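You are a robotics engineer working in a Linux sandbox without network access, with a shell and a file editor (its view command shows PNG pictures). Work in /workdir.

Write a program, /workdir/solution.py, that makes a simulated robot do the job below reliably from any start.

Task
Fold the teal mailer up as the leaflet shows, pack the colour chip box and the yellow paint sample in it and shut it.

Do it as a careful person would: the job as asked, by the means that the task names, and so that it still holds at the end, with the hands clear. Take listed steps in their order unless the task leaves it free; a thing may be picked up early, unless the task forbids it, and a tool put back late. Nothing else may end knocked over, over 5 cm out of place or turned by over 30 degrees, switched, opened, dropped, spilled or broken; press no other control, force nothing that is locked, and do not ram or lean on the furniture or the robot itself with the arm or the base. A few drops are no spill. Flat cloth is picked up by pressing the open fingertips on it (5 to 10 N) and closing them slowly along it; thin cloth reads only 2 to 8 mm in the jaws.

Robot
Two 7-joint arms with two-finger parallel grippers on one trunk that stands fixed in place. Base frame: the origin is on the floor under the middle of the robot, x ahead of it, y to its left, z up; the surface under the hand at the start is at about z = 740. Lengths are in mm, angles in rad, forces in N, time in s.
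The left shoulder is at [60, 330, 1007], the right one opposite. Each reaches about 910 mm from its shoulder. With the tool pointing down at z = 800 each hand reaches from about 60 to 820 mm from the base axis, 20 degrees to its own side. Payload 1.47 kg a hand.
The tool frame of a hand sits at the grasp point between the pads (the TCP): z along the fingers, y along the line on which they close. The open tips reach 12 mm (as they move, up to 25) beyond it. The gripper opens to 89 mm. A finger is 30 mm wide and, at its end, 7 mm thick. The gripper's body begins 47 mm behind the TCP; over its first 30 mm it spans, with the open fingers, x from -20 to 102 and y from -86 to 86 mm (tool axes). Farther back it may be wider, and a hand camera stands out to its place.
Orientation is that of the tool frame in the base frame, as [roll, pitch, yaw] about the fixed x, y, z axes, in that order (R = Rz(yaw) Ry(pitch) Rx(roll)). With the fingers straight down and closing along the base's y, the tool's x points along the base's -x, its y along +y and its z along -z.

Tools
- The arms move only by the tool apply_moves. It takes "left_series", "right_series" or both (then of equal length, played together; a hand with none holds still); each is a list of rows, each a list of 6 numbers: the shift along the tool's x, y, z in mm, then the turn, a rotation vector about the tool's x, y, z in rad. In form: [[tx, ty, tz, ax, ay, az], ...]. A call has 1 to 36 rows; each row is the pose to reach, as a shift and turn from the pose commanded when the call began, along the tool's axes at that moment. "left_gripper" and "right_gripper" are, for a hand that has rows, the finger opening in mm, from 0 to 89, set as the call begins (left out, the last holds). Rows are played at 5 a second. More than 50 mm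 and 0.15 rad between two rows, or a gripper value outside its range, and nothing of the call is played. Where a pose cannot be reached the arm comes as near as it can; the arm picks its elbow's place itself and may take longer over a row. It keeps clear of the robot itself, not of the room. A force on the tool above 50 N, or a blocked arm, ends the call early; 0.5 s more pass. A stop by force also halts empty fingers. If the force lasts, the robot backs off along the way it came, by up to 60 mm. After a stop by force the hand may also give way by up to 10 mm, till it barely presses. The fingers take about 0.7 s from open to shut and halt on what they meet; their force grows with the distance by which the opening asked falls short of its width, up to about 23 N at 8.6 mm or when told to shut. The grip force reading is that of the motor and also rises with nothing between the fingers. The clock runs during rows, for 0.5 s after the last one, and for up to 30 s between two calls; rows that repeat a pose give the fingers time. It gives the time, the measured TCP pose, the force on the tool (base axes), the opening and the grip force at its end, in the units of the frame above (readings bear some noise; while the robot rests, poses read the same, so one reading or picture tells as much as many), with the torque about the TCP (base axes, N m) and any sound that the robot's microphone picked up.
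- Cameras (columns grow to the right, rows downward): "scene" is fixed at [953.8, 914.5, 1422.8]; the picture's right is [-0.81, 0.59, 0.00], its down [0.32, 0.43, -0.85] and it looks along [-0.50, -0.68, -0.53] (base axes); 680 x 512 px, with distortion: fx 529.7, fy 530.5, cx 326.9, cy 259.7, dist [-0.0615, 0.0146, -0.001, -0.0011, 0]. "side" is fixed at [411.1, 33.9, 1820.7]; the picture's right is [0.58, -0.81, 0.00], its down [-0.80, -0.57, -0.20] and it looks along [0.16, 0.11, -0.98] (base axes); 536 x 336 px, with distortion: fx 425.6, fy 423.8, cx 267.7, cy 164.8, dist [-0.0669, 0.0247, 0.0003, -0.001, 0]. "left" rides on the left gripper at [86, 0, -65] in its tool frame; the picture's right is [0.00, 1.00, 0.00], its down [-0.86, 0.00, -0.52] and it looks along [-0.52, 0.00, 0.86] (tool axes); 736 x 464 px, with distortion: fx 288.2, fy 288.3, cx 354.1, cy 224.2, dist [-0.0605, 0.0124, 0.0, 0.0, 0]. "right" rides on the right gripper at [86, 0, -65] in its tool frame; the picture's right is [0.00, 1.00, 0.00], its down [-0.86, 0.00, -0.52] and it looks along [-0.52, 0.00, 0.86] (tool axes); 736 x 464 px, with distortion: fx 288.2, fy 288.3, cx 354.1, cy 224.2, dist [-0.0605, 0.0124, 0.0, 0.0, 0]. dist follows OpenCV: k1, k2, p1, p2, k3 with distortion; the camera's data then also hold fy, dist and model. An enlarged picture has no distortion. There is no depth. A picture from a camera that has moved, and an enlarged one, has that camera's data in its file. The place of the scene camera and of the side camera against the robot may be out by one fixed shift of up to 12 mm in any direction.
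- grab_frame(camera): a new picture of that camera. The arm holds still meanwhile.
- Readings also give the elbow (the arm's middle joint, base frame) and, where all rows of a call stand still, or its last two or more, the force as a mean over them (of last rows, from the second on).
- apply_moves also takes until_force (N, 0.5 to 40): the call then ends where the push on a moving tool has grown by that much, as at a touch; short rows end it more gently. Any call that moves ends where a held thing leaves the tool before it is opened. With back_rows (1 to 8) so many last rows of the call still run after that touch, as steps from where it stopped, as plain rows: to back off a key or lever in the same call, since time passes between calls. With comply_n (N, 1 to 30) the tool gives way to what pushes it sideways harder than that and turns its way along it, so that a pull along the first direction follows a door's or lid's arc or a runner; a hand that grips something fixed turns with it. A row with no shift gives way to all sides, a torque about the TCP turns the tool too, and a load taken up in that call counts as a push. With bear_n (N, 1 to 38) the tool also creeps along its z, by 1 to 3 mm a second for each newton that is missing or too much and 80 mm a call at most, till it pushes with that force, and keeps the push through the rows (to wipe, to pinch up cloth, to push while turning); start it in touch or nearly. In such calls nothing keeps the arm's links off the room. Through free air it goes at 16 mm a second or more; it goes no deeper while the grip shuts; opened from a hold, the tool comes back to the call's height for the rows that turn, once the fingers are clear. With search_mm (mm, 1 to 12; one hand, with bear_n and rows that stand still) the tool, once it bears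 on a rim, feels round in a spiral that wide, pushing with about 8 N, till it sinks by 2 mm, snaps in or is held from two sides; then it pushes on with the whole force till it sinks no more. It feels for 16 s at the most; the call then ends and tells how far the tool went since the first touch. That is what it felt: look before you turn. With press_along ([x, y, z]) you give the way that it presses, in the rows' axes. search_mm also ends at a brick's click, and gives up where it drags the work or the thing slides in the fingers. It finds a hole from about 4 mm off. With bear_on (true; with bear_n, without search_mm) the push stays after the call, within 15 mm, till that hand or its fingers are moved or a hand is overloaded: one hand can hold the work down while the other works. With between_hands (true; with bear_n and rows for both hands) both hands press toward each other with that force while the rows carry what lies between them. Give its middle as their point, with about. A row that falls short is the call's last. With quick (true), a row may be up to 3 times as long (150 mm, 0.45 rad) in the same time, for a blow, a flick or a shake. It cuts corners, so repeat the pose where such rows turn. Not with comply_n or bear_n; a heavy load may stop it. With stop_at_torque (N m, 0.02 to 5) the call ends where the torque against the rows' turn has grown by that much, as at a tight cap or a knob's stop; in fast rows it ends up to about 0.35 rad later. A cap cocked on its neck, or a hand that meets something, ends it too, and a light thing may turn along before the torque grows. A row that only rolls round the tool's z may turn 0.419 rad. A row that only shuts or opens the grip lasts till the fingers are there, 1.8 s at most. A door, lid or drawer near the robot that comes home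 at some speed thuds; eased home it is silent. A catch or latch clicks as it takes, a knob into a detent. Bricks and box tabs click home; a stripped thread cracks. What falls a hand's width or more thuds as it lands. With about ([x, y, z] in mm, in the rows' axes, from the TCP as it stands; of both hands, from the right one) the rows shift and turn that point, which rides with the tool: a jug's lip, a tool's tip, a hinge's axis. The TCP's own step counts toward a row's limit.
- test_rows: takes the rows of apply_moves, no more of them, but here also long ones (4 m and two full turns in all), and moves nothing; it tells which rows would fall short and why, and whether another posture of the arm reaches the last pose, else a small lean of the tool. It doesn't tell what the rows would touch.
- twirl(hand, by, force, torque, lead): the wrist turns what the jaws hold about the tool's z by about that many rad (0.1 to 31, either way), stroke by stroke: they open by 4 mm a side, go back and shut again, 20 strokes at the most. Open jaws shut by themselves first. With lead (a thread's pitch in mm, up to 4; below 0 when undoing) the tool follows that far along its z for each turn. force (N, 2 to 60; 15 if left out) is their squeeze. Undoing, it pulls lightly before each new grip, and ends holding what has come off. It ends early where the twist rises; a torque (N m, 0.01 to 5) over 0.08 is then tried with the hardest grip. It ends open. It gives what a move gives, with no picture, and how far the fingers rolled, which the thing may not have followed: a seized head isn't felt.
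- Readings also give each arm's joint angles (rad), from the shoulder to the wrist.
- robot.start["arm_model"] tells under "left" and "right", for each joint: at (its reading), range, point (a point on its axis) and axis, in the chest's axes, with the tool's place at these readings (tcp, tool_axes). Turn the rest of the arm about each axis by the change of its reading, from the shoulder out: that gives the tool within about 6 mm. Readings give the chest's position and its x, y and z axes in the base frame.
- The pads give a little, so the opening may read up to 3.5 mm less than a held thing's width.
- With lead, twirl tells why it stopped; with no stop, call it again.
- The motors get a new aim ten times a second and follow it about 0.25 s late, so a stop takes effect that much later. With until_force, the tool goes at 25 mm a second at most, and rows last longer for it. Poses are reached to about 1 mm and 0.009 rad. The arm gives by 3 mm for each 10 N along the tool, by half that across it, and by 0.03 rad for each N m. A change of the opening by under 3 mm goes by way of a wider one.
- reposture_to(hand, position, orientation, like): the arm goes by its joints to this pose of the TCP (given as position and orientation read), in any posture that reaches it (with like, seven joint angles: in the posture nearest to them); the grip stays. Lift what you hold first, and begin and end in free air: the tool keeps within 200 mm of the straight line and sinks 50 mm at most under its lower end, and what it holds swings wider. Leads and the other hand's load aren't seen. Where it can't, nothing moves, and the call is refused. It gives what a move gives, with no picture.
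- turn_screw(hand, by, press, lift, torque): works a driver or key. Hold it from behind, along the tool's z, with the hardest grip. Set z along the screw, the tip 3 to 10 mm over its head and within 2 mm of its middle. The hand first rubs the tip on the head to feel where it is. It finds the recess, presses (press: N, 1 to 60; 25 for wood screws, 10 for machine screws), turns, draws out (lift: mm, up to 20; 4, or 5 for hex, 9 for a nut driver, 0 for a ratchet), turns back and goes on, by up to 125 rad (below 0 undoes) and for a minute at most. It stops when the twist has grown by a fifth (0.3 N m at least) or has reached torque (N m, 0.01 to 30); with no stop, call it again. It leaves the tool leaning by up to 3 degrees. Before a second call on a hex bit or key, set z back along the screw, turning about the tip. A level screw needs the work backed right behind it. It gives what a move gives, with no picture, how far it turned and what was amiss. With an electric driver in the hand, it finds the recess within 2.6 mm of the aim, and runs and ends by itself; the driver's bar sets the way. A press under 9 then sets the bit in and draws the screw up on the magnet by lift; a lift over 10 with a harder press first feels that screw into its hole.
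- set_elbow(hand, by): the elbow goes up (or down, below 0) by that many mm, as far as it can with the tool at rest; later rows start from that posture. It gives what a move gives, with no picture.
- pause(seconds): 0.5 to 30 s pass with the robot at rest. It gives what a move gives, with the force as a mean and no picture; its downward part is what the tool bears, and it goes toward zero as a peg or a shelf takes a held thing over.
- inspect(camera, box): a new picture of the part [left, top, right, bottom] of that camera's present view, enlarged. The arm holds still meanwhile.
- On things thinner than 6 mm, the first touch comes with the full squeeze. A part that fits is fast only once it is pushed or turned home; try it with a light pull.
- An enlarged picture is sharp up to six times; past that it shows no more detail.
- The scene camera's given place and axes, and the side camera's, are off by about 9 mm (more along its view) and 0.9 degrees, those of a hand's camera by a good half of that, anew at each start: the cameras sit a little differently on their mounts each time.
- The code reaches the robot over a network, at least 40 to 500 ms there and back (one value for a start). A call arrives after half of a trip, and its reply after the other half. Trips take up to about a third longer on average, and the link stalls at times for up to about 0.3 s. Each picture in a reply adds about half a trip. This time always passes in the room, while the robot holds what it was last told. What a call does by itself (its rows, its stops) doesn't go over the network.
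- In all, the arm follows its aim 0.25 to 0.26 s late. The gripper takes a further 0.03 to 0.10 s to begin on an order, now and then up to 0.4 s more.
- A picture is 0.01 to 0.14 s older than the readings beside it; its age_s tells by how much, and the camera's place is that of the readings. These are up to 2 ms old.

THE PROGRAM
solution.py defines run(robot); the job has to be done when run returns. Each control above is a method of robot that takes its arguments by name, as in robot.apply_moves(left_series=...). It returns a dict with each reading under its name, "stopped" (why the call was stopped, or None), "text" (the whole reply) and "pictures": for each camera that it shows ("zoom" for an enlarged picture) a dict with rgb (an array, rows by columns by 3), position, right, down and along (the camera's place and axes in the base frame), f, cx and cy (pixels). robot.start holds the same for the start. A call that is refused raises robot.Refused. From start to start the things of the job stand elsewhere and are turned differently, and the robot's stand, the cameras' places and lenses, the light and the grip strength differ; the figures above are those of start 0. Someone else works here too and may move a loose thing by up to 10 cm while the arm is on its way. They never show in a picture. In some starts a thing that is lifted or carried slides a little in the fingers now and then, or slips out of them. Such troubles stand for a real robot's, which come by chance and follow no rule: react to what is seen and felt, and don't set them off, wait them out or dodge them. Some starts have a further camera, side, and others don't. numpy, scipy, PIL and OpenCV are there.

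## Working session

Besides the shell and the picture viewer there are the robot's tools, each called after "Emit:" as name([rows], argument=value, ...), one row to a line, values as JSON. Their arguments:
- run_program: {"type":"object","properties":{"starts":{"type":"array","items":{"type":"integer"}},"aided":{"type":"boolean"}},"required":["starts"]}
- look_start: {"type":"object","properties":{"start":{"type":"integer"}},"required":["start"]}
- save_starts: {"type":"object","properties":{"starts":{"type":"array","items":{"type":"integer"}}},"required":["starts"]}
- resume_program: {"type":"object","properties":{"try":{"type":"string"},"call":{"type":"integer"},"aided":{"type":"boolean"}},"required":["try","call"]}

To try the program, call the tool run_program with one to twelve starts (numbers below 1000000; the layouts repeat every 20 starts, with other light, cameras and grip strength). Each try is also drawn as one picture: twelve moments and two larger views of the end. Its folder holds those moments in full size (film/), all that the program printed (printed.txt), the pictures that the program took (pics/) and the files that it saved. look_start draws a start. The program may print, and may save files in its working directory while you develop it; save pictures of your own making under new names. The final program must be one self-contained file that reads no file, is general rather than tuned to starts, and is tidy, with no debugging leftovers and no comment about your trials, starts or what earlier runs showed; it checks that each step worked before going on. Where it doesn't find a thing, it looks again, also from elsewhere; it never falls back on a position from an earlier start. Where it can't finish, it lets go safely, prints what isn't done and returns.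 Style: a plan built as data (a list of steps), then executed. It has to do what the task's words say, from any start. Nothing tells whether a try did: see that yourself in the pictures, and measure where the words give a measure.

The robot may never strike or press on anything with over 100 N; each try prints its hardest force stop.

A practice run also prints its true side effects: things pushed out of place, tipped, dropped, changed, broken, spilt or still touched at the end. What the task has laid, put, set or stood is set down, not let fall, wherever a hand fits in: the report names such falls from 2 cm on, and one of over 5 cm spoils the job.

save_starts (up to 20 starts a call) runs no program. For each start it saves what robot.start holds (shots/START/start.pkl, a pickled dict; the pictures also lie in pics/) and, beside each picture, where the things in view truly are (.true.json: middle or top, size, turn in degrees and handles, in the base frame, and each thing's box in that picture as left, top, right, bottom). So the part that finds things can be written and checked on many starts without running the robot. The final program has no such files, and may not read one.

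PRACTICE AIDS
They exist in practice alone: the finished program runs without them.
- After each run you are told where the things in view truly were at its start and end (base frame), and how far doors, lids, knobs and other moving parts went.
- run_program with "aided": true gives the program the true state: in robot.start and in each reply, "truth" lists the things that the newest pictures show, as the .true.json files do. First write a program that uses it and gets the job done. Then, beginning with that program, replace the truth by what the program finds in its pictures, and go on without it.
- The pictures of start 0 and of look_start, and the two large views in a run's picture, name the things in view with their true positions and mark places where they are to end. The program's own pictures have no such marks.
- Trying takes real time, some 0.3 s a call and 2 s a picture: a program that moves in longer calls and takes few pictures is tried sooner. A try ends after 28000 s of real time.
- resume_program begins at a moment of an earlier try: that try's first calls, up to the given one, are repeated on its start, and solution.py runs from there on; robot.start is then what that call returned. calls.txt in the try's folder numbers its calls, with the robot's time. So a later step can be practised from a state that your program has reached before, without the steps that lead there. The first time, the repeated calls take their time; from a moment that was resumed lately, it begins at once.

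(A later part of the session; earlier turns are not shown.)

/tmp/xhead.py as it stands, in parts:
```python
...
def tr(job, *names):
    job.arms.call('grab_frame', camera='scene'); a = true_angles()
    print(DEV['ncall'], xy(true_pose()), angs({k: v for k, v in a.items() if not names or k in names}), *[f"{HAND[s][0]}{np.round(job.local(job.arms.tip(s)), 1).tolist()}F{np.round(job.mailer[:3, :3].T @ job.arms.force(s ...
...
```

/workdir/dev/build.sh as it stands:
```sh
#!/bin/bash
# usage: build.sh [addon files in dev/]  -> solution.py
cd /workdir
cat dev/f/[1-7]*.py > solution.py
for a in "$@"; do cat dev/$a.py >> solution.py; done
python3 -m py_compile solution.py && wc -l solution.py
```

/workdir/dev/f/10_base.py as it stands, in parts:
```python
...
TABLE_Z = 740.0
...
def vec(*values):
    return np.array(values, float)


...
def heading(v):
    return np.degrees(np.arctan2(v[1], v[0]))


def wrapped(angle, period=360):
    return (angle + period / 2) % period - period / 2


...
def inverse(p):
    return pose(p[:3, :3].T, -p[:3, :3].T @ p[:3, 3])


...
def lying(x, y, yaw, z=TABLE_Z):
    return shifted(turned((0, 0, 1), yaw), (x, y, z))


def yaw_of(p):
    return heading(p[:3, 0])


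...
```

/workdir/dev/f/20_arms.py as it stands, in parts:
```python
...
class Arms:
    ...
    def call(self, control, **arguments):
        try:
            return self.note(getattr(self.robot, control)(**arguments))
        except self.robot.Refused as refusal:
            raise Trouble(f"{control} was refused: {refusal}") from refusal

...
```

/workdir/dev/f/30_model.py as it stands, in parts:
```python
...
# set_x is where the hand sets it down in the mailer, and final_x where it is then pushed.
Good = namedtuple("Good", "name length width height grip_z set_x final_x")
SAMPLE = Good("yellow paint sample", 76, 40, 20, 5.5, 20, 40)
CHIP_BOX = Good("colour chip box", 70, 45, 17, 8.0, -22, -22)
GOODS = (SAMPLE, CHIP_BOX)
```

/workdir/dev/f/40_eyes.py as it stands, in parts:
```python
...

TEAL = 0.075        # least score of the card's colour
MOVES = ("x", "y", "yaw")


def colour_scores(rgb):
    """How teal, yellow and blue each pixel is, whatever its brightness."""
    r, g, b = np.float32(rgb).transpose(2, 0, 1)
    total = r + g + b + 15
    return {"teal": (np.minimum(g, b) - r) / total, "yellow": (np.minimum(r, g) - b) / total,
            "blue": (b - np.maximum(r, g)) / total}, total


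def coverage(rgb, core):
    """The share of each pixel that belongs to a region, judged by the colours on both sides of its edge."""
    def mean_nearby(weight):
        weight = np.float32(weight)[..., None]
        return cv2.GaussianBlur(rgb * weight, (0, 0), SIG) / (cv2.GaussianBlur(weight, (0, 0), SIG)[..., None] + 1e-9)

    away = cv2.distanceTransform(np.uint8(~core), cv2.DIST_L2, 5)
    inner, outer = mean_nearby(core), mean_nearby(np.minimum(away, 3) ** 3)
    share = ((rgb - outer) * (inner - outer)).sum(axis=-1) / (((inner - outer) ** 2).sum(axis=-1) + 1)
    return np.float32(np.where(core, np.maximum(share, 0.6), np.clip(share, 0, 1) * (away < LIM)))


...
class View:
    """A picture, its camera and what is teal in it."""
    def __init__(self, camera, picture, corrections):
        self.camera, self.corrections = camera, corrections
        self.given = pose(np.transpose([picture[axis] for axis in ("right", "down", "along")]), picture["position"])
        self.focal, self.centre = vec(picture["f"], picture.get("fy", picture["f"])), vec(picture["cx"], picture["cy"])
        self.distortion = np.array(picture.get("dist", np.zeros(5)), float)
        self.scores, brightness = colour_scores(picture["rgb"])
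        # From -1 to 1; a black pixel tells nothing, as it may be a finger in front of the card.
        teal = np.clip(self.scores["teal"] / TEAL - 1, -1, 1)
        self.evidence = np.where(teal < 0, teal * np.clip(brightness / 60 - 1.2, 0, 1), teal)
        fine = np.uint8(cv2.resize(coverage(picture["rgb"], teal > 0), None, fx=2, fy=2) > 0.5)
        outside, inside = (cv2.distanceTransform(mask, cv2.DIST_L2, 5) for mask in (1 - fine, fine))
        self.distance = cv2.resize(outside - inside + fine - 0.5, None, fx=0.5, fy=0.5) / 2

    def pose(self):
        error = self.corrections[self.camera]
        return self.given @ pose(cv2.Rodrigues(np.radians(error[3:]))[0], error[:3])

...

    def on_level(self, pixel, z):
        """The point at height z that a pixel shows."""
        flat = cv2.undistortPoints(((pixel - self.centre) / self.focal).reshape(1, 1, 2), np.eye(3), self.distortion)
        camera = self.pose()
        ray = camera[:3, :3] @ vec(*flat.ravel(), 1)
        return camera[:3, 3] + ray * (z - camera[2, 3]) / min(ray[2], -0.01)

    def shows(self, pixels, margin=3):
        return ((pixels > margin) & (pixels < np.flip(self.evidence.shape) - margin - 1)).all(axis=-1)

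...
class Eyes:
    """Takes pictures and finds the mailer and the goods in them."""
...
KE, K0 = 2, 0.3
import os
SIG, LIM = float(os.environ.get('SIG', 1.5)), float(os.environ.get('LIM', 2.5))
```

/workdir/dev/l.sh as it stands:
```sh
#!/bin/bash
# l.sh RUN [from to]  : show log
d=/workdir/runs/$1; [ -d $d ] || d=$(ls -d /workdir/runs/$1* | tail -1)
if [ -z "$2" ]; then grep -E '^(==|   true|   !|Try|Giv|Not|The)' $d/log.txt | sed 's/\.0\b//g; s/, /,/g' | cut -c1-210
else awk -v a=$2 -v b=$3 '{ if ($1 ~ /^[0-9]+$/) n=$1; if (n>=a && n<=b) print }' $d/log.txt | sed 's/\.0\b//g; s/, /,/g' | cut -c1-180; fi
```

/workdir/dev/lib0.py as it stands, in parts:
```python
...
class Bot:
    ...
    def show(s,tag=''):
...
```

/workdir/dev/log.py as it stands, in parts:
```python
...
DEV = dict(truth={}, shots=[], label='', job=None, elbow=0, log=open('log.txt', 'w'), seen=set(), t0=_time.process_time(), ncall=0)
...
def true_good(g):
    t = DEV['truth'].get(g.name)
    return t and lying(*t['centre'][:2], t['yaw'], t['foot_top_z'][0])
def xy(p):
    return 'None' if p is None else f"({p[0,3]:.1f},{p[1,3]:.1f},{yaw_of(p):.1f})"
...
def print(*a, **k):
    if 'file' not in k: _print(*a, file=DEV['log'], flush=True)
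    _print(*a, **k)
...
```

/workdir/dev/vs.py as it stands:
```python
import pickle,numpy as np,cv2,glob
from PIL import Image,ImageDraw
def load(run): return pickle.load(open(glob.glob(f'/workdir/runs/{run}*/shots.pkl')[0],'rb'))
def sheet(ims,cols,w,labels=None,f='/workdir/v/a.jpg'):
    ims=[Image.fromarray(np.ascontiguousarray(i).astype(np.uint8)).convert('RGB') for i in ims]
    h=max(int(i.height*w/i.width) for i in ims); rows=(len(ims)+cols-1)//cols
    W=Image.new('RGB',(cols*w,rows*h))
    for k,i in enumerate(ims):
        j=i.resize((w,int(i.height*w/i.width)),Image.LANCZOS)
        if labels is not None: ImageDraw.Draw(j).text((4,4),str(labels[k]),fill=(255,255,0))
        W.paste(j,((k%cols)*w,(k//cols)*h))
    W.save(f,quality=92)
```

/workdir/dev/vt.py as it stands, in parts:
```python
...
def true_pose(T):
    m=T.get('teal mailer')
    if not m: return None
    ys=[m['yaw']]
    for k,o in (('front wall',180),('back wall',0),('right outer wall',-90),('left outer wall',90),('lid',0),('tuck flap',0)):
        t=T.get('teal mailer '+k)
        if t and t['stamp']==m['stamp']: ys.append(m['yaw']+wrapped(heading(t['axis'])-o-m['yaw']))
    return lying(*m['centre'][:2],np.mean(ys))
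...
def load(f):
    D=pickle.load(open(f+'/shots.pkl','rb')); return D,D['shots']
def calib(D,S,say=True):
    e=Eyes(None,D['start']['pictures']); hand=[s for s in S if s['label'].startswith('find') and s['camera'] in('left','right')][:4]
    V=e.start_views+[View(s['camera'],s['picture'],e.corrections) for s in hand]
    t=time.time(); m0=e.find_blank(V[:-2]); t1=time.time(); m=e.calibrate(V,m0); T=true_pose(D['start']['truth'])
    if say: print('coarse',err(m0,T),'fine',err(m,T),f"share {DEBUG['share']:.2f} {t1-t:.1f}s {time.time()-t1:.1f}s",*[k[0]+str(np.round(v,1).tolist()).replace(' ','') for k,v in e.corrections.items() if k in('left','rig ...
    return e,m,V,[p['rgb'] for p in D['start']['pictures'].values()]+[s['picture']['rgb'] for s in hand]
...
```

View /workdir/v/a.jpg

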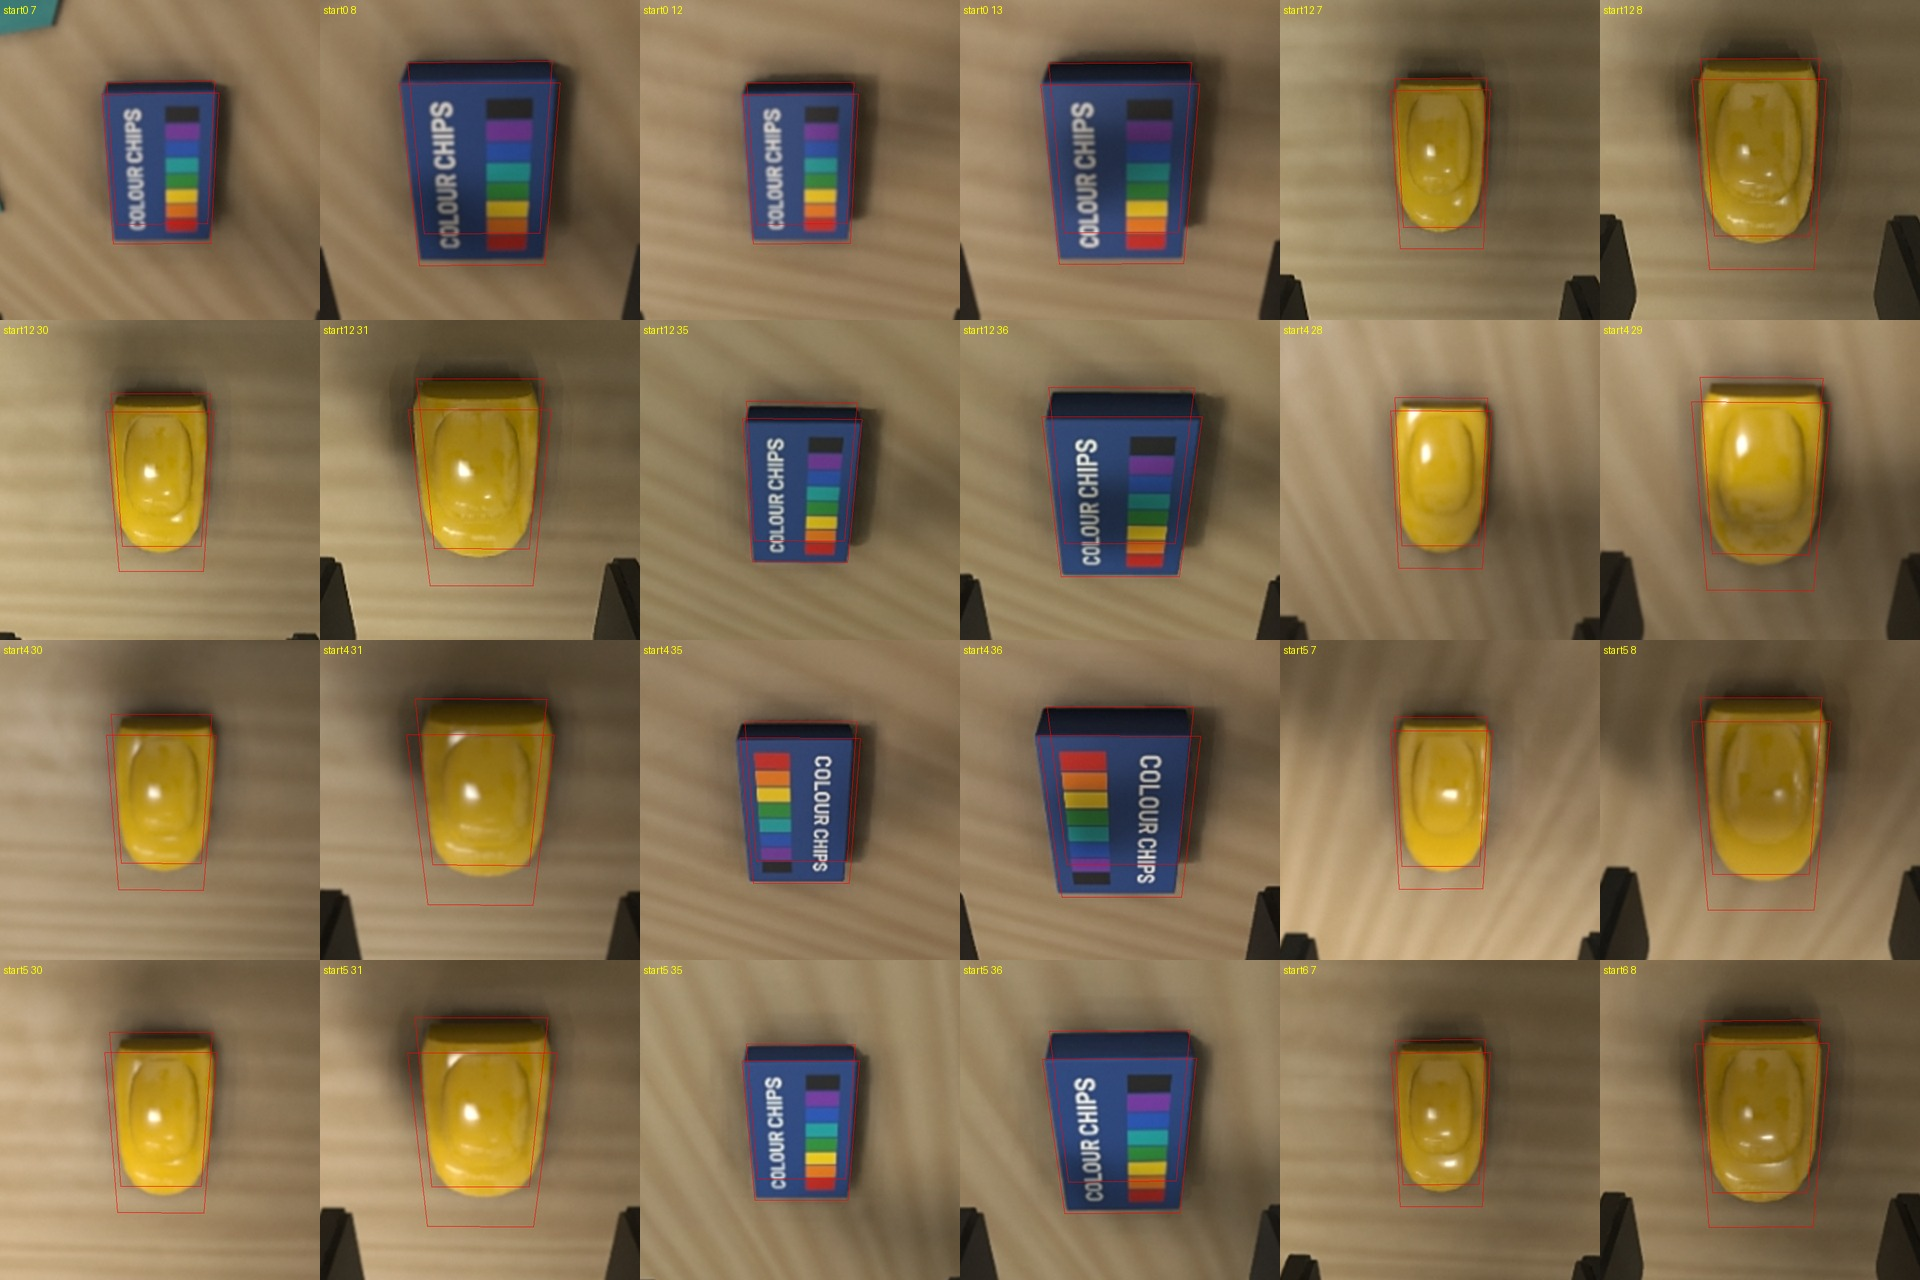

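```bash
cd /workdir; python3 - <<'E'
p='dev/f/40_eyes.py'; s=open(p).read()
s=s.replace('''    return {"teal": (np.minimum(g, b) - r) / total, "yellow": (np.minimum(r, g) - b) / total,
''','''    return {"teal": (np.minimum(g, b) - r) / total, "yellow": (np.minimum(r, g) - b - abs(r - g) / 2) / total,
''')
a=s.index("    def on_level(self"); b=s.index("    def shows(self")
s=s[:a]+'''    def on_level(self, pixels, z):
        """The points at height z that some pixels show."""
        flat = cv2.undistortPoints(((pixels - self.centre) / self.focal)[:, None], np.eye(3), self.distortion)
        camera = self.pose()
        rays = np.c_[flat[:, 0], np.ones(len(flat))] @ camera[:3, :3].T
        return camera[:3, 3] + rays * (z - camera[2, 3]) / np.minimum(rays[:, 2:], -0.01)

    def sightings(self, good):
        """Where patches of a good's colour would lie on the table, and how far each is from its size."""
        mask = cv2.morphologyEx(np.uint8(self.scores[good.colour] > LEAST[good.colour]), cv2.MORPH_CLOSE, np.ones((3, 3)))
        for contour in cv2.findContours(mask, cv2.RETR_EXTERNAL, cv2.CHAIN_APPROX_SIMPLE)[0]:
            if cv2.contourArea(contour) < 40:
                continue
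            outline = self.on_level(cv2.convexHull(contour)[:, 0], TABLE_Z + good.height / 2)
            corners = cv2.boxPoints(cv2.minAreaRect(np.float32(outline[:, :2])))
            across, along = sorted(corners[1::2] - corners[0], key=np.linalg.norm)
            place = lying(*corners.mean(axis=0), heading(along))
            sight = (place[:3, 3] - self.pose()[:3, 3]) @ place[:3, :3]
            expected = vec(good.length, good.width) + 0.6 * good.height * np.abs(sight[:2] / sight[2])
            misfit = np.abs(np.log((np.linalg.norm((along, across), axis=1) + 1) / expected)).sum()
            yield Sighting(place, misfit, sight @ sight / -sight[2] / self.focal[0])

'''+s[b:]
s=s.replace('''TEAL = 0.075        # least score of the card's colour
MOVES = ("x", "y", "yaw")
''','''LEAST = {"teal": 0.075, "yellow": 0.16, "blue": 0.065}      # score of a pixel of that colour
MOVES = ("x", "y", "yaw")

Sighting = namedtuple("Sighting", "place misfit pixel_size")
''').replace('self.scores["teal"] / TEAL','self.scores["teal"] / LEAST["teal"]')
s=s.replace("(0, 0), SIG)","(0, 0), 1.5)").replace("away < LIM","away < 2.5"); s=s[:s.index("import os\n")]
open(p,'w').write(s)
p='dev/f/30_model.py'; s=open(p).read()
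s=s.replace('"name length width','"name colour length width').replace('"yellow paint sample", 76','"yellow paint sample", "yellow", 76').replace('"colour chip box", 70','"colour chip box", "blue", 70')
open(p,'w').write(s)
E
cat > dev/vg.py <<'E'
"""goods: true and false sightings over all stored pictures"""
import sys; runs=sys.argv[1:]; sys.argv=['x']
exec(open('/workdir/dev/vt.py').read().split("if __name__")[0])
import json,collections
R=collections.defaultdict(list); F=[]
def do(tag,v,T):
    for g in GOODS:
        t=T.get(g.name); hit=False
        for s in v.sightings(g):
            if t is None: continue
            P=lying(*t['centre'][:2],t['yaw']); d=inverse(P)@s.place
            if np.linalg.norm(d[:2,3])<45 and s.misfit<1.5:
                hit=True; R[g.colour,v.camera[0] in 'lr',int(min(s.pixel_size*2,6))].append((np.linalg.norm(d[:2,3]),abs(d[0,3]),abs(d[1,3]),abs(wrapped(yaw_of(d),180)),s.misfit))
            elif s.misfit<1.3 and 150<s.place[0,3]<1000 and abs(s.place[1,3])<800: F.append((g.colour,tag,v.camera,np.round(s.place[:2,3]).tolist(),round(s.misfit,2),round(s.pixel_size,1),t['centre'][:2]))
if not runs:
  for d in sorted(glob.glob('/workdir/shots/*'),key=lambda d:int(d.split('/')[-1])):
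    st=pickle.load(open(d+'/start.pkl','rb')); T={}
    for f in glob.glob(d+'/**/*.true.json',recursive=True):
        j=json.load(open(f)); T.update({t['name']:t for t in (j['things'] if isinstance(j,dict) else j)})
    for v in Eyes(None,st['pictures']).start_views: do(d.split('/')[-1],v,T)
for r in runs:
    D,S=load('/workdir/runs/'+r); e,m,V,_=calib(D,S,False)
    for i,s in enumerate(S):
        if any(k in s['label'] for k in('wing','tuck','shut')): continue
        do(f'{r[4:]}:{i}',View(s['camera'],s['picture'],e.corrections),S[min(i+1,len(S)-1)]['truth'] if S[min(i+1,len(S)-1)]['moves']==s['moves'] else s['truth'])
for k in sorted(R): a=np.array(R[k]); print(k,len(a),'median',np.round(np.median(a,0),2).tolist(),'p90',np.round(np.percentile(a,90,axis=0),2).tolist(),'max',np.round(a.max(0),2).tolist())
for f in F[:40]: print(*f)
print(len(F))
E
(python3 dev/vg.py > /tmp/a1.txt &  python3 dev/vg.py 049_start{0,12,4,5,6,11} > /tmp/a2.txt; wait); cat /tmp/a1.txt /tmp/a2.txt
```

```text
('blue', False, 3) 3 median [23.51, 7.72, 15.7, 0.31, 0.05] p90 [24.51, 19.42, 20.91, 0.52, 0.07] max [24.76, 22.35, 22.21, 0.58, 0.07]
('blue', False, 4) 3 median [14.55, 14.5, 9.81, 0.51, 0.03] p90 [24.43, 22.94, 10.72, 1.2, 0.04] max [26.9, 25.05, 10.95, 1.37, 0.04]
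('blue', False, 5) 6 median [13.04, 9.41, 6.06, 0.75, 0.06] p90 [21.98, 20.26, 10.27, 2.26, 0.21] max [22.63, 20.87, 11.79, 2.38, 0.34]
('blue', False, 6) 25 median [17.57, 12.01, 8.82, 0.85, 0.12] p90 [33.66, 24.95, 22.71, 25.25, 0.85] max [44.54, 41.37, 27.52, 84.93, 1.34]
('blue', True, 2) 3 median [3.01, 2.09, 2.16, 0.06, 0.02] p90 [3.48, 2.1, 3.24, 0.47, 0.05] max [3.6, 2.11, 3.51, 0.58, 0.05]
('blue', True, 3) 8 median [7.88, 4.34, 3.53, 0.43, 0.06] p90 [13.2, 8.45, 9.09, 0.9, 0.11] max [16.92, 11.45, 16.88, 1.24, 0.15]
('blue', True, 4) 6 median [6.51, 3.34, 5.82, 0.37, 0.09] p90 [13.53, 4.98, 12.84, 0.79, 0.14] max [16.18, 5.39, 15.26, 0.81, 0.16]
('blue', True, 5) 1 median [3.14, 2.9, 1.21, 0.29, 0.12] p90 [3.14, 2.9, 1.21, 0.29, 0.12] max [3.14, 2.9, 1.21, 0.29, 0.12]
('blue', True, 6) 13 median [13.09, 9.16, 7.71, 0.81, 0.17] p90 [19.5, 15.7, 13.09, 89.76, 0.39] max [28.12, 26.81, 14.02, 89.96, 0.62]
('yellow', False, 2) 1 median [10.61, 10.11, 3.21, 1.12, 0.11] p90 [10.61, 10.11, 3.21, 1.12, 0.11] max [10.61, 10.11, 3.21, 1.12, 0.11]
('yellow', False, 3) 5 median [12.67, 3.67, 12.65, 0.31, 0.05] p90 [25.95, 8.38, 24.75, 0.4, 0.06] max [26.31, 10.42, 25.14, 0.43, 0.06]
('yellow', False, 4) 7 median [13.11, 5.18, 12.84, 0.5, 0.08] p90 [27.88, 16.36, 26.19, 1.59, 0.11] max [36.96, 16.6, 33.22, 2.17, 0.12]
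('yellow', False, 5) 5 median [24.78, 11.4, 13.12, 0.89, 0.15] p90 [35.11, 25.7, 29.55, 1.24, 0.2] max [36.21, 30.76, 34.57, 1.25, 0.2]
('yellow', False, 6) 20 median [12.59, 6.67, 7.6, 3.95, 0.1] p90 [24.04, 16.42, 15.41, 16.3, 0.6] max [30.82, 29.11, 28.77, 87.65, 1.0]
('yellow', True, 2) 6 median [6.37, 1.3, 6.08, 0.45, 0.06] p90 [9.17, 2.53, 8.92, 1.09, 0.13] max [9.48, 2.55, 9.36, 1.48, 0.14]
('yellow', True, 3) 8 median [5.24, 2.9, 5.03, 0.84, 0.09] p90 [11.44, 4.99, 10.26, 1.49, 0.17] max [14.23, 8.47, 11.44, 1.67, 0.19]
('yellow', True, 4) 1 median [6.0, 1.37, 5.84, 0.49, 0.13] p90 [6.0, 1.37, 5.84, 0.49, 0.13] max [6.0, 1.37, 5.84, 0.49, 0.13]
('yellow', True, 5) 2 median [22.84, 2.66, 22.26, 8.74, 0.62] p90 [34.24, 3.97, 34.11, 15.03, 1.08] max [37.09, 4.3, 37.07, 16.6, 1.2]
('yellow', True, 6) 16 median [13.81, 8.45, 6.22, 1.09, 0.23] p90 [28.6, 22.87, 17.69, 42.85, 0.65] max [31.48, 29.79, 20.86, 85.54, 1.0]
blue 11 right [370.0, -386.0] 1.01 1.9 [758.0, -391.0]
1
('blue', False, 3) 2 median [5.03, 0.9, 4.95, 0.71, 0.05] p90 [5.07, 0.97, 4.98, 0.82, 0.05] max [5.08, 0.98, 4.98, 0.85, 0.05]
('blue', False, 4) 20 median [4.88, 3.78, 3.08, 0.83, 0.15] p90 [26.9, 23.28, 12.17, 54.62, 0.93] max [28.17, 26.57, 16.03, 87.24, 1.23]
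('blue', False, 6) 21 median [1.72, 1.13, 1.04, 0.71, 0.08] p90 [2.98, 2.21, 2.25, 2.21, 0.12] max [3.32, 2.95, 2.47, 3.15, 0.14]
('blue', True, 1) 14 median [2.39, 1.93, 0.41, 0.11, 0.08] p90 [3.24, 2.99, 2.14, 0.42, 0.1] max [3.31, 3.21, 2.73, 0.51, 0.11]
('blue', True, 2) 12 median [1.22, 0.88, 0.57, 0.35, 0.09] p90 [3.57, 1.25, 3.27, 0.49, 0.11] max [3.62, 3.15, 3.47, 0.64, 0.11]
('blue', True, 3) 2 median [24.06, 11.84, 20.91, 3.74, 0.71] p90 [25.33, 12.02, 22.47, 5.0, 0.76] max [25.64, 12.07, 22.86, 5.32, 0.77]
('blue', True, 4) 6 median [15.9, 12.38, 8.59, 2.94, 0.44] p90 [26.96, 13.83, 23.98, 89.68, 0.68] max [27.37, 14.11, 24.72, 89.72, 0.71]
('blue', True, 6) 48 median [3.84, 2.65, 2.75, 5.25, 0.17] p90 [9.55, 6.39, 4.65, 86.17, 0.6] max [31.78, 31.74, 14.47, 88.56, 1.25]
('yellow', False, 2) 5 median [2.6, 1.76, 1.94, 1.27, 0.03] p90 [10.63, 2.6, 10.3, 4.59, 0.51] max [13.13, 2.84, 12.82, 4.84, 0.68]
('yellow', False, 3) 2 median [2.84, 1.94, 2.08, 0.92, 0.06] p90 [2.85, 1.96, 2.08, 1.12, 0.06] max [2.86, 1.96, 2.08, 1.17, 0.06]
('yellow', False, 4) 22 median [5.1, 4.67, 2.03, 0.56, 0.07] p90 [10.12, 7.18, 6.88, 2.91, 0.12] max [27.28, 27.28, 7.16, 87.26, 0.91]
('yellow', False, 5) 12 median [5.35, 3.07, 4.42, 2.03, 0.12] p90 [5.88, 4.88, 4.63, 6.8, 0.34] max [7.1, 5.18, 5.46, 11.98, 0.37]
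('yellow', False, 6) 10 median [7.06, 4.32, 6.27, 2.68, 0.21] p90 [8.29, 5.18, 6.53, 2.93, 0.22] max [11.24, 7.65, 8.23, 2.93, 0.22]
('yellow', True, 1) 28 median [3.38, 3.18, 0.88, 0.59, 0.11] p90 [5.47, 5.37, 2.8, 2.05, 0.17] max [15.0, 8.75, 12.19, 34.89, 0.53]
('yellow', True, 2) 27 median [3.56, 3.02, 1.06, 0.6, 0.15] p90 [7.39, 6.35, 2.57, 1.78, 0.22] max [14.83, 7.53, 14.61, 3.11, 0.94]
('yellow', True, 4) 8 median [7.2, 5.79, 3.35, 4.04, 0.39] p90 [10.99, 10.26, 6.42, 31.82, 0.53] max [12.48, 10.78, 6.71, 88.3, 0.55]
('yellow', True, 6) 48 median [16.59, 6.73, 9.1, 86.28, 0.75] p90 [21.07, 20.62, 16.82, 88.86, 0.82] max [32.5, 24.34, 21.64, 89.89, 1.32]
0
```

```bash
cd /workdir; dev/l.sh 049_start0 | head -40; dev/l.sh 049_start0 184 218 | cut -c1-150
```

```text
== find the mailer and the goods call 13 t=19 cpu=0 E-368 clicks 0 M(560,73,-122)  | (574,381,100) (566,-156,50)
   true M(560,73,-122)  | (574,381,100) (566,-156,50)
   ! 22 stopped in row 9 (right hand): the held thing left the tool; the commanded pose is now the measured one
Trying to move the goods out of the way: it slipped out of the fingers.
== move the goods out of the way call 28 t=46 cpu=1 E-346 clicks 0 M(560,73,-122)  | (574,381,100) (546,-244,10)
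   true M(560,73,-122)  | (574,381,100) (546,-244,10)
== move the goods out of the way call 44 t=71 cpu=1 E-347 clicks 0 M(560,73,-122)  | (574,381,100) (541,-265,0)
   true M(560,73,-122)  | (574,381,100) (541,-265,0)
== fold up the front wall call 80 t=145 cpu=1 E-354 clicks 0 M(540,42,90) FW=83 | (574,381,100) (541,-265,0)
   true M(540,42,90) FW=83 | (574,381,100) (541,-265,0)
   ! 101 stopped in row 3 (right hand): the held thing left the tool; the commanded pose is now the measured one
== fold up the back wall call 109 t=210 cpu=1 E-348 clicks 0 M(540,40,88.9) FW=83 BW=87 Lbe=-12 Rbe=-12 | (574,381,100) (541,-265,0)
   true M(540,40,88.9) Lbe=-12 BW=86 FW=82 Rbe=-12 | (574,381,100) (541,-265,0)
== fold in the right ears call 130 t=257 cpu=2 E-353 clicks 0 M(539,40,88.9) FW=83 BW=76 Lbe=-12 Rfe=87 Rbe=83 | (574,381,100) (541,-265,0)
   true M(539,40,88.9) Lbe=-12 BW=75 FW=83 Rbe=83 Rfe=87 | (574,381,100) (541,-265,0)
== fold in the left ears call 151 t=307 cpu=2 E-347 clicks 0 M(538,40,88.9) FW=83 BW=76 Lfe=87 Lbe=84 Rfe=87 Rbe=83 | (574,381,100) (541,-265,0)
   true M(538,40,88.9) Lbe=84 Lfe=87 BW=74 FW=84 Rbe=83 Rfe=87 | (574,381,100) (541,-265,0)
   ! 175 heard: click
== roll in the left side wall call 185 t=369 cpu=2 E-349 clicks 1 M(538,39,88.9) FW=89 BW=86 Lfe=89 Lbe=89 Lh1=90 Lh2=83 Lh3=96 Rfe=86 Rbe=82 Rh1=7 | (574,381,100) (541,-265,0)
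   true M(538,39,88.9) Lh3=96 Lh2=83 Lh1=90 Lbe=89 Lfe=89 BW=85 FW=90 Rbe=82 Rfe=86 Rh1=7 | (574,381,100) (541,-265,0)
== roll in the right side wall call 218 t=427 cpu=2 E-378 clicks 1 M(538,80,88.9) FW=89 BW=86 Lfe=89 Lbe=89 Lh1=90 Lh2=83 Lh3=96 Rfe=64 Rbe=90 Rh1=90 | (574,381,100) (542,-223,0)
   true M(538,80,88.9) Lh3=96 Lh2=83 Lh1=90 Lbe=89 Lfe=89 BW=85 FW=89 Rbe=78 Rfe=64 Rh1=5 | (574,381,100) (542,-223,0)
== roll in the right side wall call 253 t=487 cpu=3 E-359 clicks 1 M(540,40,90) FW=89 BW=86 Lfe=89 Lbe=89 Lh1=90 Lh2=83 Lh3=96 Rfe=102 Rbe=101 Rh2=137 Rh3=38 | (574,381,100) (542,-163,0)
   true M(540,40,90) Lh3=96 Lh2=83 Lh1=90 Lbe=89 Lfe=89 BW=85 FW=90 Rbe=101 Rfe=102 Rh2=137 Rh3=38 | (574,381,100) (542,-163,0)
== roll in the right side wall call 286 t=546 cpu=3 E-345 clicks 1 M(539,40,90) FW=89 BW=86 Lfe=89 Lbe=89 Lh1=90 Lh2=84 Lh3=96 Rfe=102 Rbe=101 Rh2=136 Rh3=42 | (574,381,100) (540,-132,0)
   true M(539,40,90) Lh3=96 Lh2=84 Lh1=90 Lbe=89 Lfe=89 BW=85 FW=90 Rbe=101 Rfe=102 Rh2=136 Rh3=42 | (574,381,100) (540,-132,0)
== roll in the right side wall call 319 t=604 cpu=3 E-332 clicks 1 M(538,41,90) FW=89 BW=86 Lfe=89 Lbe=89 Lh1=90 Lh2=84 Lh3=96 Rfe=102 Rbe=100 Rh2=136 Rh3=43 | (574,381,100) (540,-132,0)
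   true M(538,41,90) Lh3=96 Lh2=84 Lh1=90 Lbe=89 Lfe=89 BW=85 FW=90 Rbe=100 Rfe=102 Rh2=136 Rh3=43 | (574,381,100) (540,-132,0)
Not done: roll in the right side wall; pack the yellow paint sample; pack the colour chip box; fold the lid's left wing; fold the lid's right wing; fold the tuck flap; shut the lid.
  186 fly<hold_front_wall L[127.9,-36.6,135.5] F[-0.2,-0.8,0.9] w39.9 q6=1.3 E-349
  187 fly<hold_front_wall L[64.2,-53.1,86.8] F[-0.5,-0.3,0.8] w39.9 q6=1 E-349
  188 hold_front_wall<roll_side_wall L[37.8,-52.3,32] F[0.3,-0.2,0.2] w39.9 q6=0.9 E-349
  189 grip<hold_front_wall L[37.6,-52.2,31.4] F[0,-0.2,-0.2] w2.9 q6=0.9 E-349
  190 hold_front_wall<roll_side_wall L[38.4,-51.5,31.5] F[-0.8,-0.4,-0.3] w2.9 q6=0.8 E-349
  191 roll_side_wall R[-250.7,-7.4,52.2] F[-0.5,0.3,0.6] w54.1 q6=1.1 E-378
  192 roll_side_wall L[51.1,-50.9,45.6] F[-0.4,-0.5,-0.4] w2.9 q6=1 E-378
  193 roll_side_wall R[-187.3,-6.9,35.6] F[-0.4,-0.3,0.8] w54.6 q6=0.9 E-360
  194 roll_side_wall L[37.8,-50.4,31.9] F[0.1,0.8,0.2] w2.9 q6=0.8 E-360
  195 roll_side_wall R[-62,-7.1,51] F[-0,0.2,0.1] w53.9 q6=0.6 E-274
  196 roll_side_wall R[-63.6,-7.9,42.9] F[-0.4,0.8,0.1] w53.3 q6=0.6 E-257
  197 roll_side_wall R[-64.8,-7.7,36.4] F[-0.3,0.6,0.3] w48 q6=0.6 E-249
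  198 roll_side_wall R[-66.6,-8,32.8] F[-0.2,-0.3,1] w43.2 q6=0.6 E-238
  199 roll_side_wall R[-69.3,-7.9,29.2] F[0.3,0.5,0] w37.5 q6=0.7 E-232
  200 roll_side_wall R[-70.9,-7.8,8.2] F[-1,-1.8,0.2] w34 q6=0.7 E-210
  201 roll_side_wall R[-73.7,-7.5,7.7] F[0.6,-0.1,0.2] w24.4 q6=0.7 E-213
  202 roll_side_wall R[-77.2,-7.9,7.6] F[0.3,0.3,-0.1] w15.7 q6=0.7 E-215
  203 roll_side_wall R[-78.4,-7.5,8.1] F[0.3,0.3,-0.3] w0.1 q6=0.7 E-216
  204 grip<roll_side_wall R[-78.4,-7.6,7.8] F[0,0.2,0] w29.9 q6=0.7 E-216
  205 roll_side_wall R[-79,-8,87.5] F[0.4,-0.5,1] w29.9 q6=0.9 E-235
  206 seat_side_wall<roll_side_wall R[-79.3,-7,75.1] F[0.2,0.2,-0] w0 q6=1 E-247
  207 seat_side_wall<roll_side_wall R[-79.3,-7,62] F[-0.1,-0.2,-0.2] w0 q6=1 E-245
  208 seat_side_wall<roll_side_wall R[-79.5,-7.4,58.8] F[-0.6,0.7,0.8] w0 q6=1 E-246
  209 seat_side_wall<roll_side_wall R[-79.4,-7.5,55.1] F[-0.3,0.7,0.7] w0 q6=1 E-243
  210 seat_side_wall<roll_side_wall R[-79.3,-7.8,52.4] F[-0.6,0.9,0.1] w0 q6=1 E-244
  211 seat_side_wall<roll_side_wall R[-80.1,-6.8,100.1] F[-0.2,-0.2,0] w0 q6=1.1 E-249
  212 grip<release_front_wall L[37.9,-51.1,31.7] F[0.2,0.2,-0.1] w29.9 q6=0.8 E-249
  213 release_front_wall<roll_side_wall L[68.2,-50.9,94.6] F[-0.6,-1,0.1] w29.9 q6=1 E-249
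  214 fly<stand_by L[128.5,-35,134.3] F[-0.8,0.2,-0.3] w0 q6=1.2 R[-187.8,-25.6,150.2] F[-0.3,0.6,0.2] w0 q6=1.4 E-325
  215 fly<stand_by L[191.2,-18.1,150.2] F[-0.2,0.2,0.3] w0 q6=1.5 E-325
== roll in the right side wall call 218 t=427 cpu=2 E-378 clicks 1 M(538,80,88.9) FW=89 BW=86 Lfe=89 Lbe=89 Lh1=90 Lh2=83 Lh3=96 Rfe=64 Rbe=90 Rh1=90 
   true M(538,80,88.9) Lh3=96 Lh2=83 Lh1=90 Lbe=89 Lfe=89 BW=85 FW=89 Rbe=78 Rfe=64 Rh1=5 | (574,381,100) (542,-223,0)
```

```bash
cd /workdir; ls runs/049_start0/film; cat > /tmp/e1.py <<'E'
import sys; sys.argv=['x']
exec(open('/workdir/dev/vt.py').read().split("if __name__")[0])
D,S=load('/workdir/runs/049_start0')
sheet([S[i]['picture']['rgb'] for i in (29,30,31,32,33,34,35,36,37)],3,640,[f"{i} call {S[i]['ncall']}" for i in (29,30,31,32,33,34,35,36,37)])
E
python3 /tmp/e1.py; sed -n '185,196p' runs/049_start0/calls.txt | cut -c1-150
```

```text
00_0s.png
01_34s.png
02_67s.png
03_102s.png
04_146s.png
05_199s.png
06_237s.png
07_309s.png
08_416s.png
09_488s.png
10_548s.png
11_606s.png
185 370.8 s grab_frame
186 374.0 s apply_moves
187 376.8 s apply_moves
188 378.4 s apply_moves
189 380.7 s apply_moves
190 381.9 s apply_moves
191 383.5 s apply_moves
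192 385.5 s apply_moves
193 387.4 s apply_moves
194 389.9 s apply_moves
195 394.2 s apply_moves
196 395.9 s apply_moves
```

View /workdir/v/a.jpg

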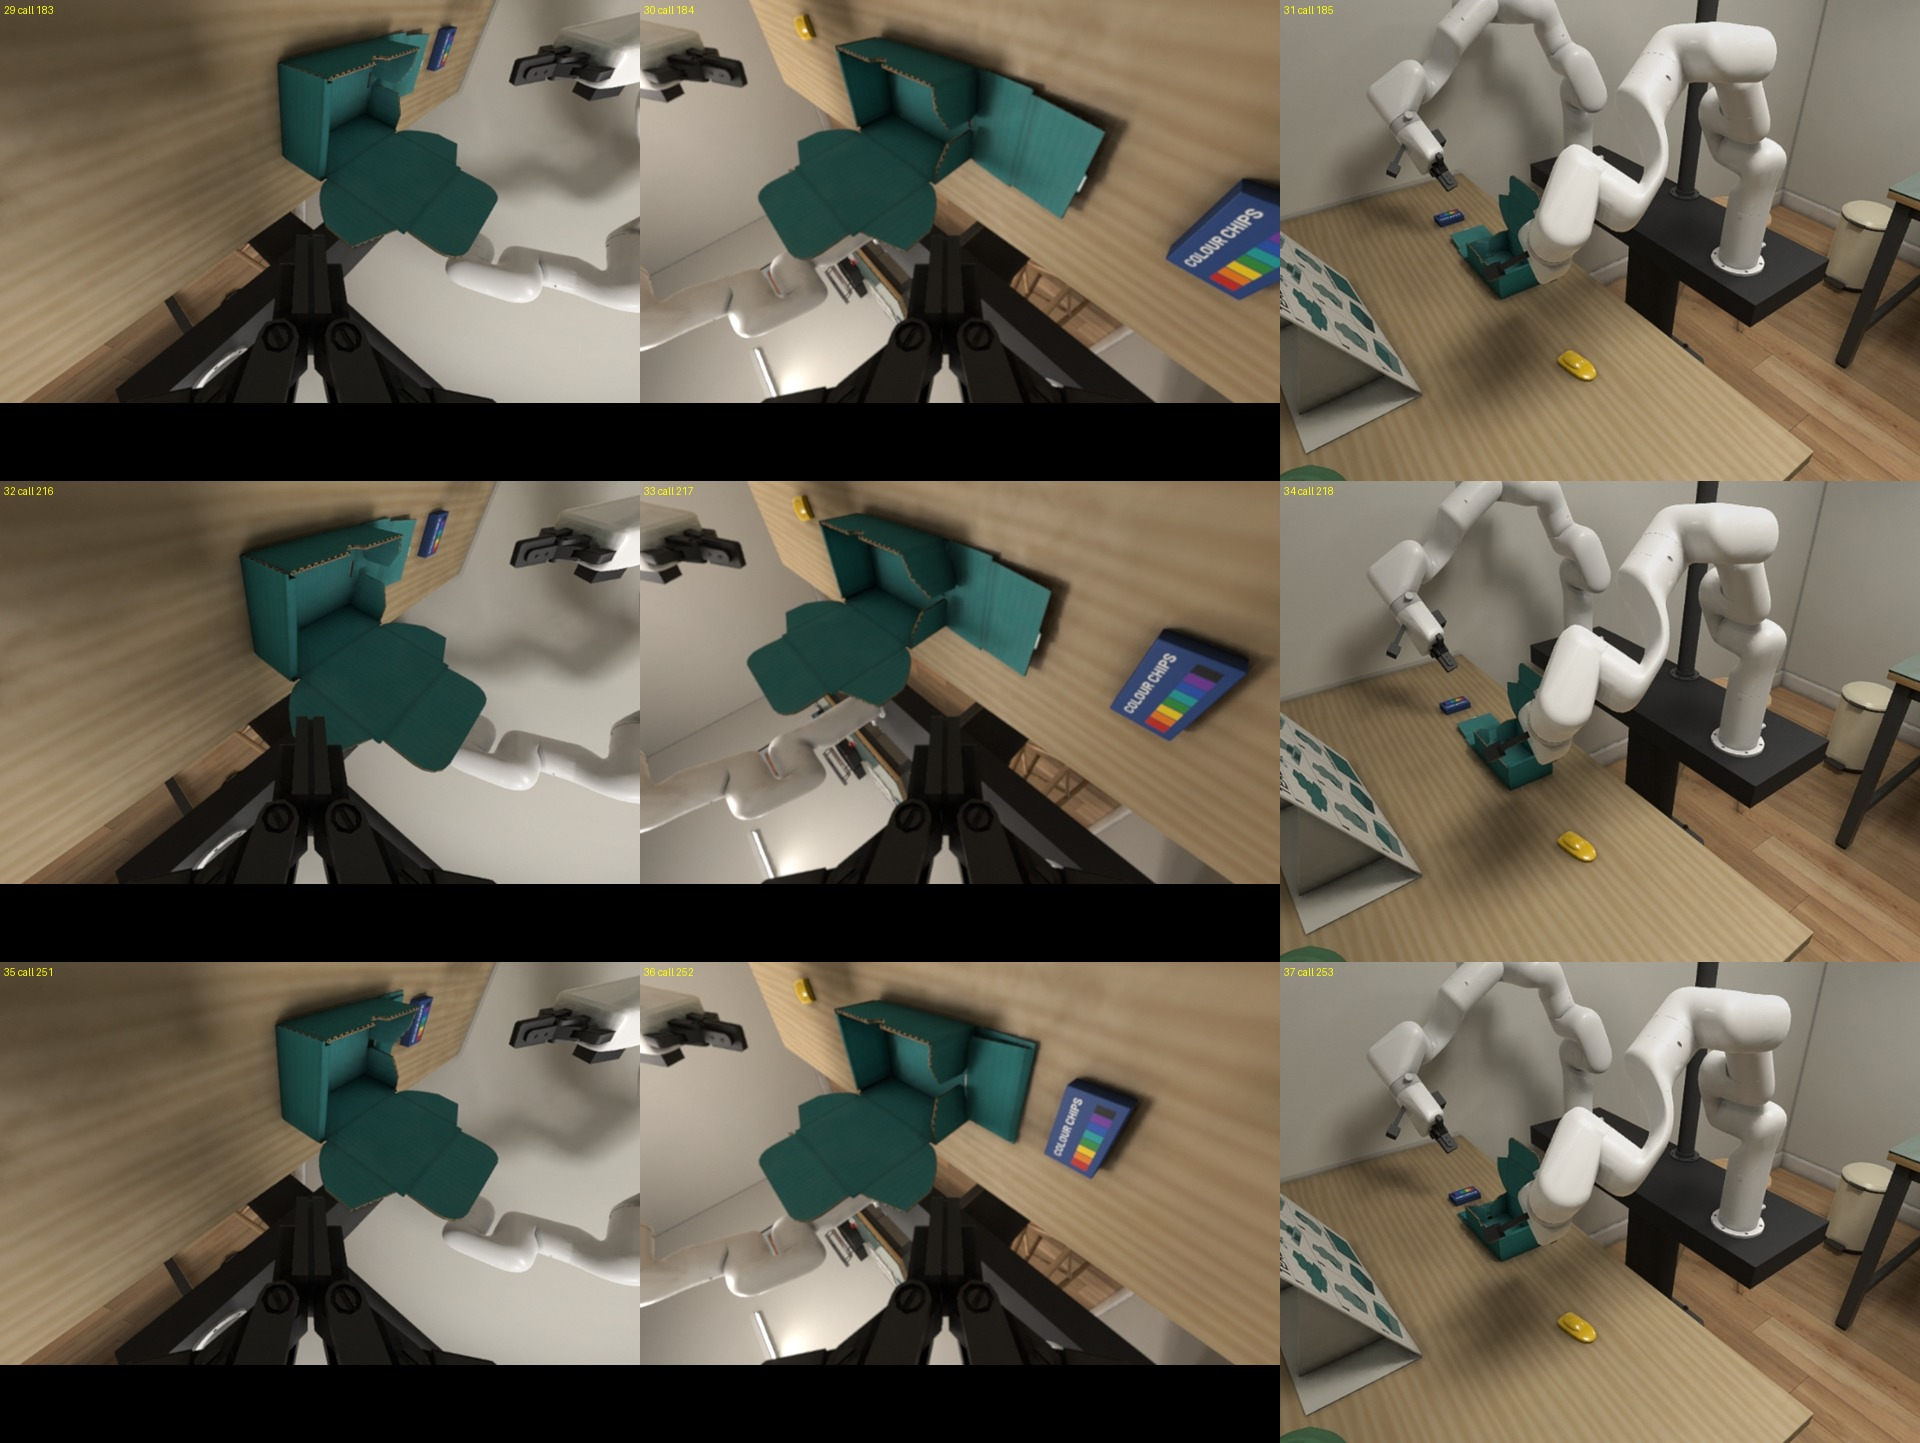

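```bash
cd /workdir; cat > /tmp/e1.py <<'E'
import sys; sys.argv=['x']
exec(open('/workdir/dev/vt.py').read().split("if __name__")[0])
for f in sorted(glob.glob('/workdir/runs/04[5-9]*/shots.pkl')):
    D=pickle.load(open(f,'rb')); S=D['shots']; prev={k:t['centre'] for k,t in D['start']['truth'].items()} if D['start'] else {}; o=[]; pn=0
    for s in S:
        for k in ('teal mailer',SAMPLE.name,CHIP_BOX.name):
            t=s['truth'].get(k)
            if not t: continue
            if k in prev and np.linalg.norm(np.subtract(t['centre'],prev[k]))>8 and not (k=='teal mailer' and 'front wall' in s['label']):
                o.append(f"{k[:6]}@{s['ncall']}[{s['label'][:12]}]{np.int32(np.subtract(t['centre'],prev[k])[:2]).tolist()}")
            prev[k]=t['centre']
    print(f[14:-10],*o)
E
python3 /tmp/e1.py
```

```text
  File "/tmp/e1.py", line 4, in <module>
    D=pickle.load(open(f,'rb')); S=D['shots']; prev={k:t['centre'] for k,t in D['start']['truth'].items()} if D['start'] else {}; o=[]; pn=0
                                                       ~^^^^^^^^^^
KeyError: 'centre'
```

```bash
cd /workdir; sed -i "s/prev={k:t\['centre'\] for/prev={k:t.get('centre') for/" /tmp/e1.py; python3 /tmp/e1.py; python3 - <<'E'
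import pickle,glob,numpy as np
# start-state positions of the things in the 20 layouts
import json
for d in sorted(glob.glob('/workdir/shots/*'),key=lambda d:int(d.split('/')[-1])):
    T={}
    for f in glob.glob(d+'/**/*.true.json',recursive=True):
        j=json.load(open(f)); T.update({t['name']:t for t in (j['things'] if isinstance(j,dict) else j)})
    print(d.split('/')[-1],*[f"{k[:6]}{np.int32(T[k]['centre'][:2]).tolist()}{T[k]['yaw']:.0f}" for k in ('teal mailer','yellow paint sample','colour chip box') if k in T])
E
```

```text
045_start9 yellow@45[move the goo][-70, 35] colour@61[move the goo][6, -80]
046_start2 yellow@226[pack the yel][-53, -379] colour@246[pack the col][-9, 340]
047_start1 yellow@35[move the goo][-148, 85] colour@49[move the goo][33, -106]
047_start19 colour@31[move the goo][-131, -79]
047_start3
048_start3
049_start0 colour@26[move the goo][-20, -88] colour@42[move the goo][-5, -21] teal m@216[roll in the ][0, 41] colour@216[roll in the ][1, 42] teal m@251[roll in the ][2, -40] colour@251[roll in the ][0, 60] colour@284[roll in the ][-2, 31]
049_start11 yellow@30[move the goo][-95, 104]
049_start12 yellow@27[move the goo][-27, 37] yellow@168[roll in the ][1, -32] yellow@220[pack the yel][-3, -236] colour@242[pack the col][1, 507] yellow@260[fold the lid][9, 0]
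049_start4 yellow@236[pack the yel][-207, 55] yellow@253[pack the yel][8, -270] colour@272[pack the col][4, 373]
049_start5 yellow@31[move the goo][31, 77] yellow@179[roll in the ][0, -36] yellow@235[pack the yel][-5, -230] colour@257[pack the col][-40, 410]
049_start6 yellow@27[move the goo][-107, 33] yellow@208[roll in the ][-1, -27] yellow@260[pack the yel][-1, -241] colour@283[pack the col][-167, 364] teal m@301[fold the lid][8, -1] yellow@301[fold the lid][8, -1]
0 teal m[560, 73]-122 yellow[574, 381]100 colour[566, -156]50
1 teal m[686, -34]69 yellow[689, 262]-130 colour[507, -158]83
2 teal m[550, 85]-78 yellow[589, 459]-58 colour[542, -325]-25
3 teal m[657, 97]67 yellow[530, 342]-61 colour[489, -320]-144
4 teal m[613, 34]152 yellow[745, 291]-110 colour[533, -356]-159
5 teal m[506, -40]-51 yellow[510, 267]108 colour[577, -394]68
6 teal m[549, -79]-57 yellow[648, 311]-179 colour[704, -349]-97
7 teal m[592, 101]-172 yellow[476, 315]146 colour[547, -385]72
8 teal m[506, 145]-39 yellow[486, 456]-142 colour[638, -181]-128
9 teal m[504, 56]-100 yellow[611, 310]91 colour[534, -185]-107
10 teal m[576, 161]129 yellow[401, 401]20 colour[472, -129]-125
11 teal m[648, -73]144 yellow[636, 243]-141 colour[758, -391]-139
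12 teal m[616, -163]67 yellow[567, 308]178 colour[538, -492]30
13 teal m[468, 28]-71 yellow[507, 280]15 colour[564, -233]162
14 teal m[561, -97]-140 yellow[457, 197]14 colour[597, -401]-167
15 teal m[544, 54]-8 yellow[465, 400]-59 colour[475, -109]-157
16 teal m[590, 74]-67 yellow[630, 306]-152 colour[732, -143]-99
17 teal m[494, -58]-80 yellow[671, 165]-60 colour[581, -314]87
18 teal m[608, -1]49 yellow[592, 329]91 colour[633, -284]77
19 teal m[656, 117]110 yellow[666, 409]-156 colour[670, -185]-95
```

```bash
cd /workdir
dev/x.sh runs/049_start0/state_185.pkl aid log <<'E'
for c in ('left','right'): arms.call('grab_frame', camera=c)
tr(job); print(xy(true_good(CHIP_BOX)), DEV['truth']['teal mailer'])
print({k: v['centre'] for k, v in DEV['truth'].items() if 'wall' in k and v['stamp'] == DEV.get('moves', 0)})
E
```

```text
1521 solution.py
```

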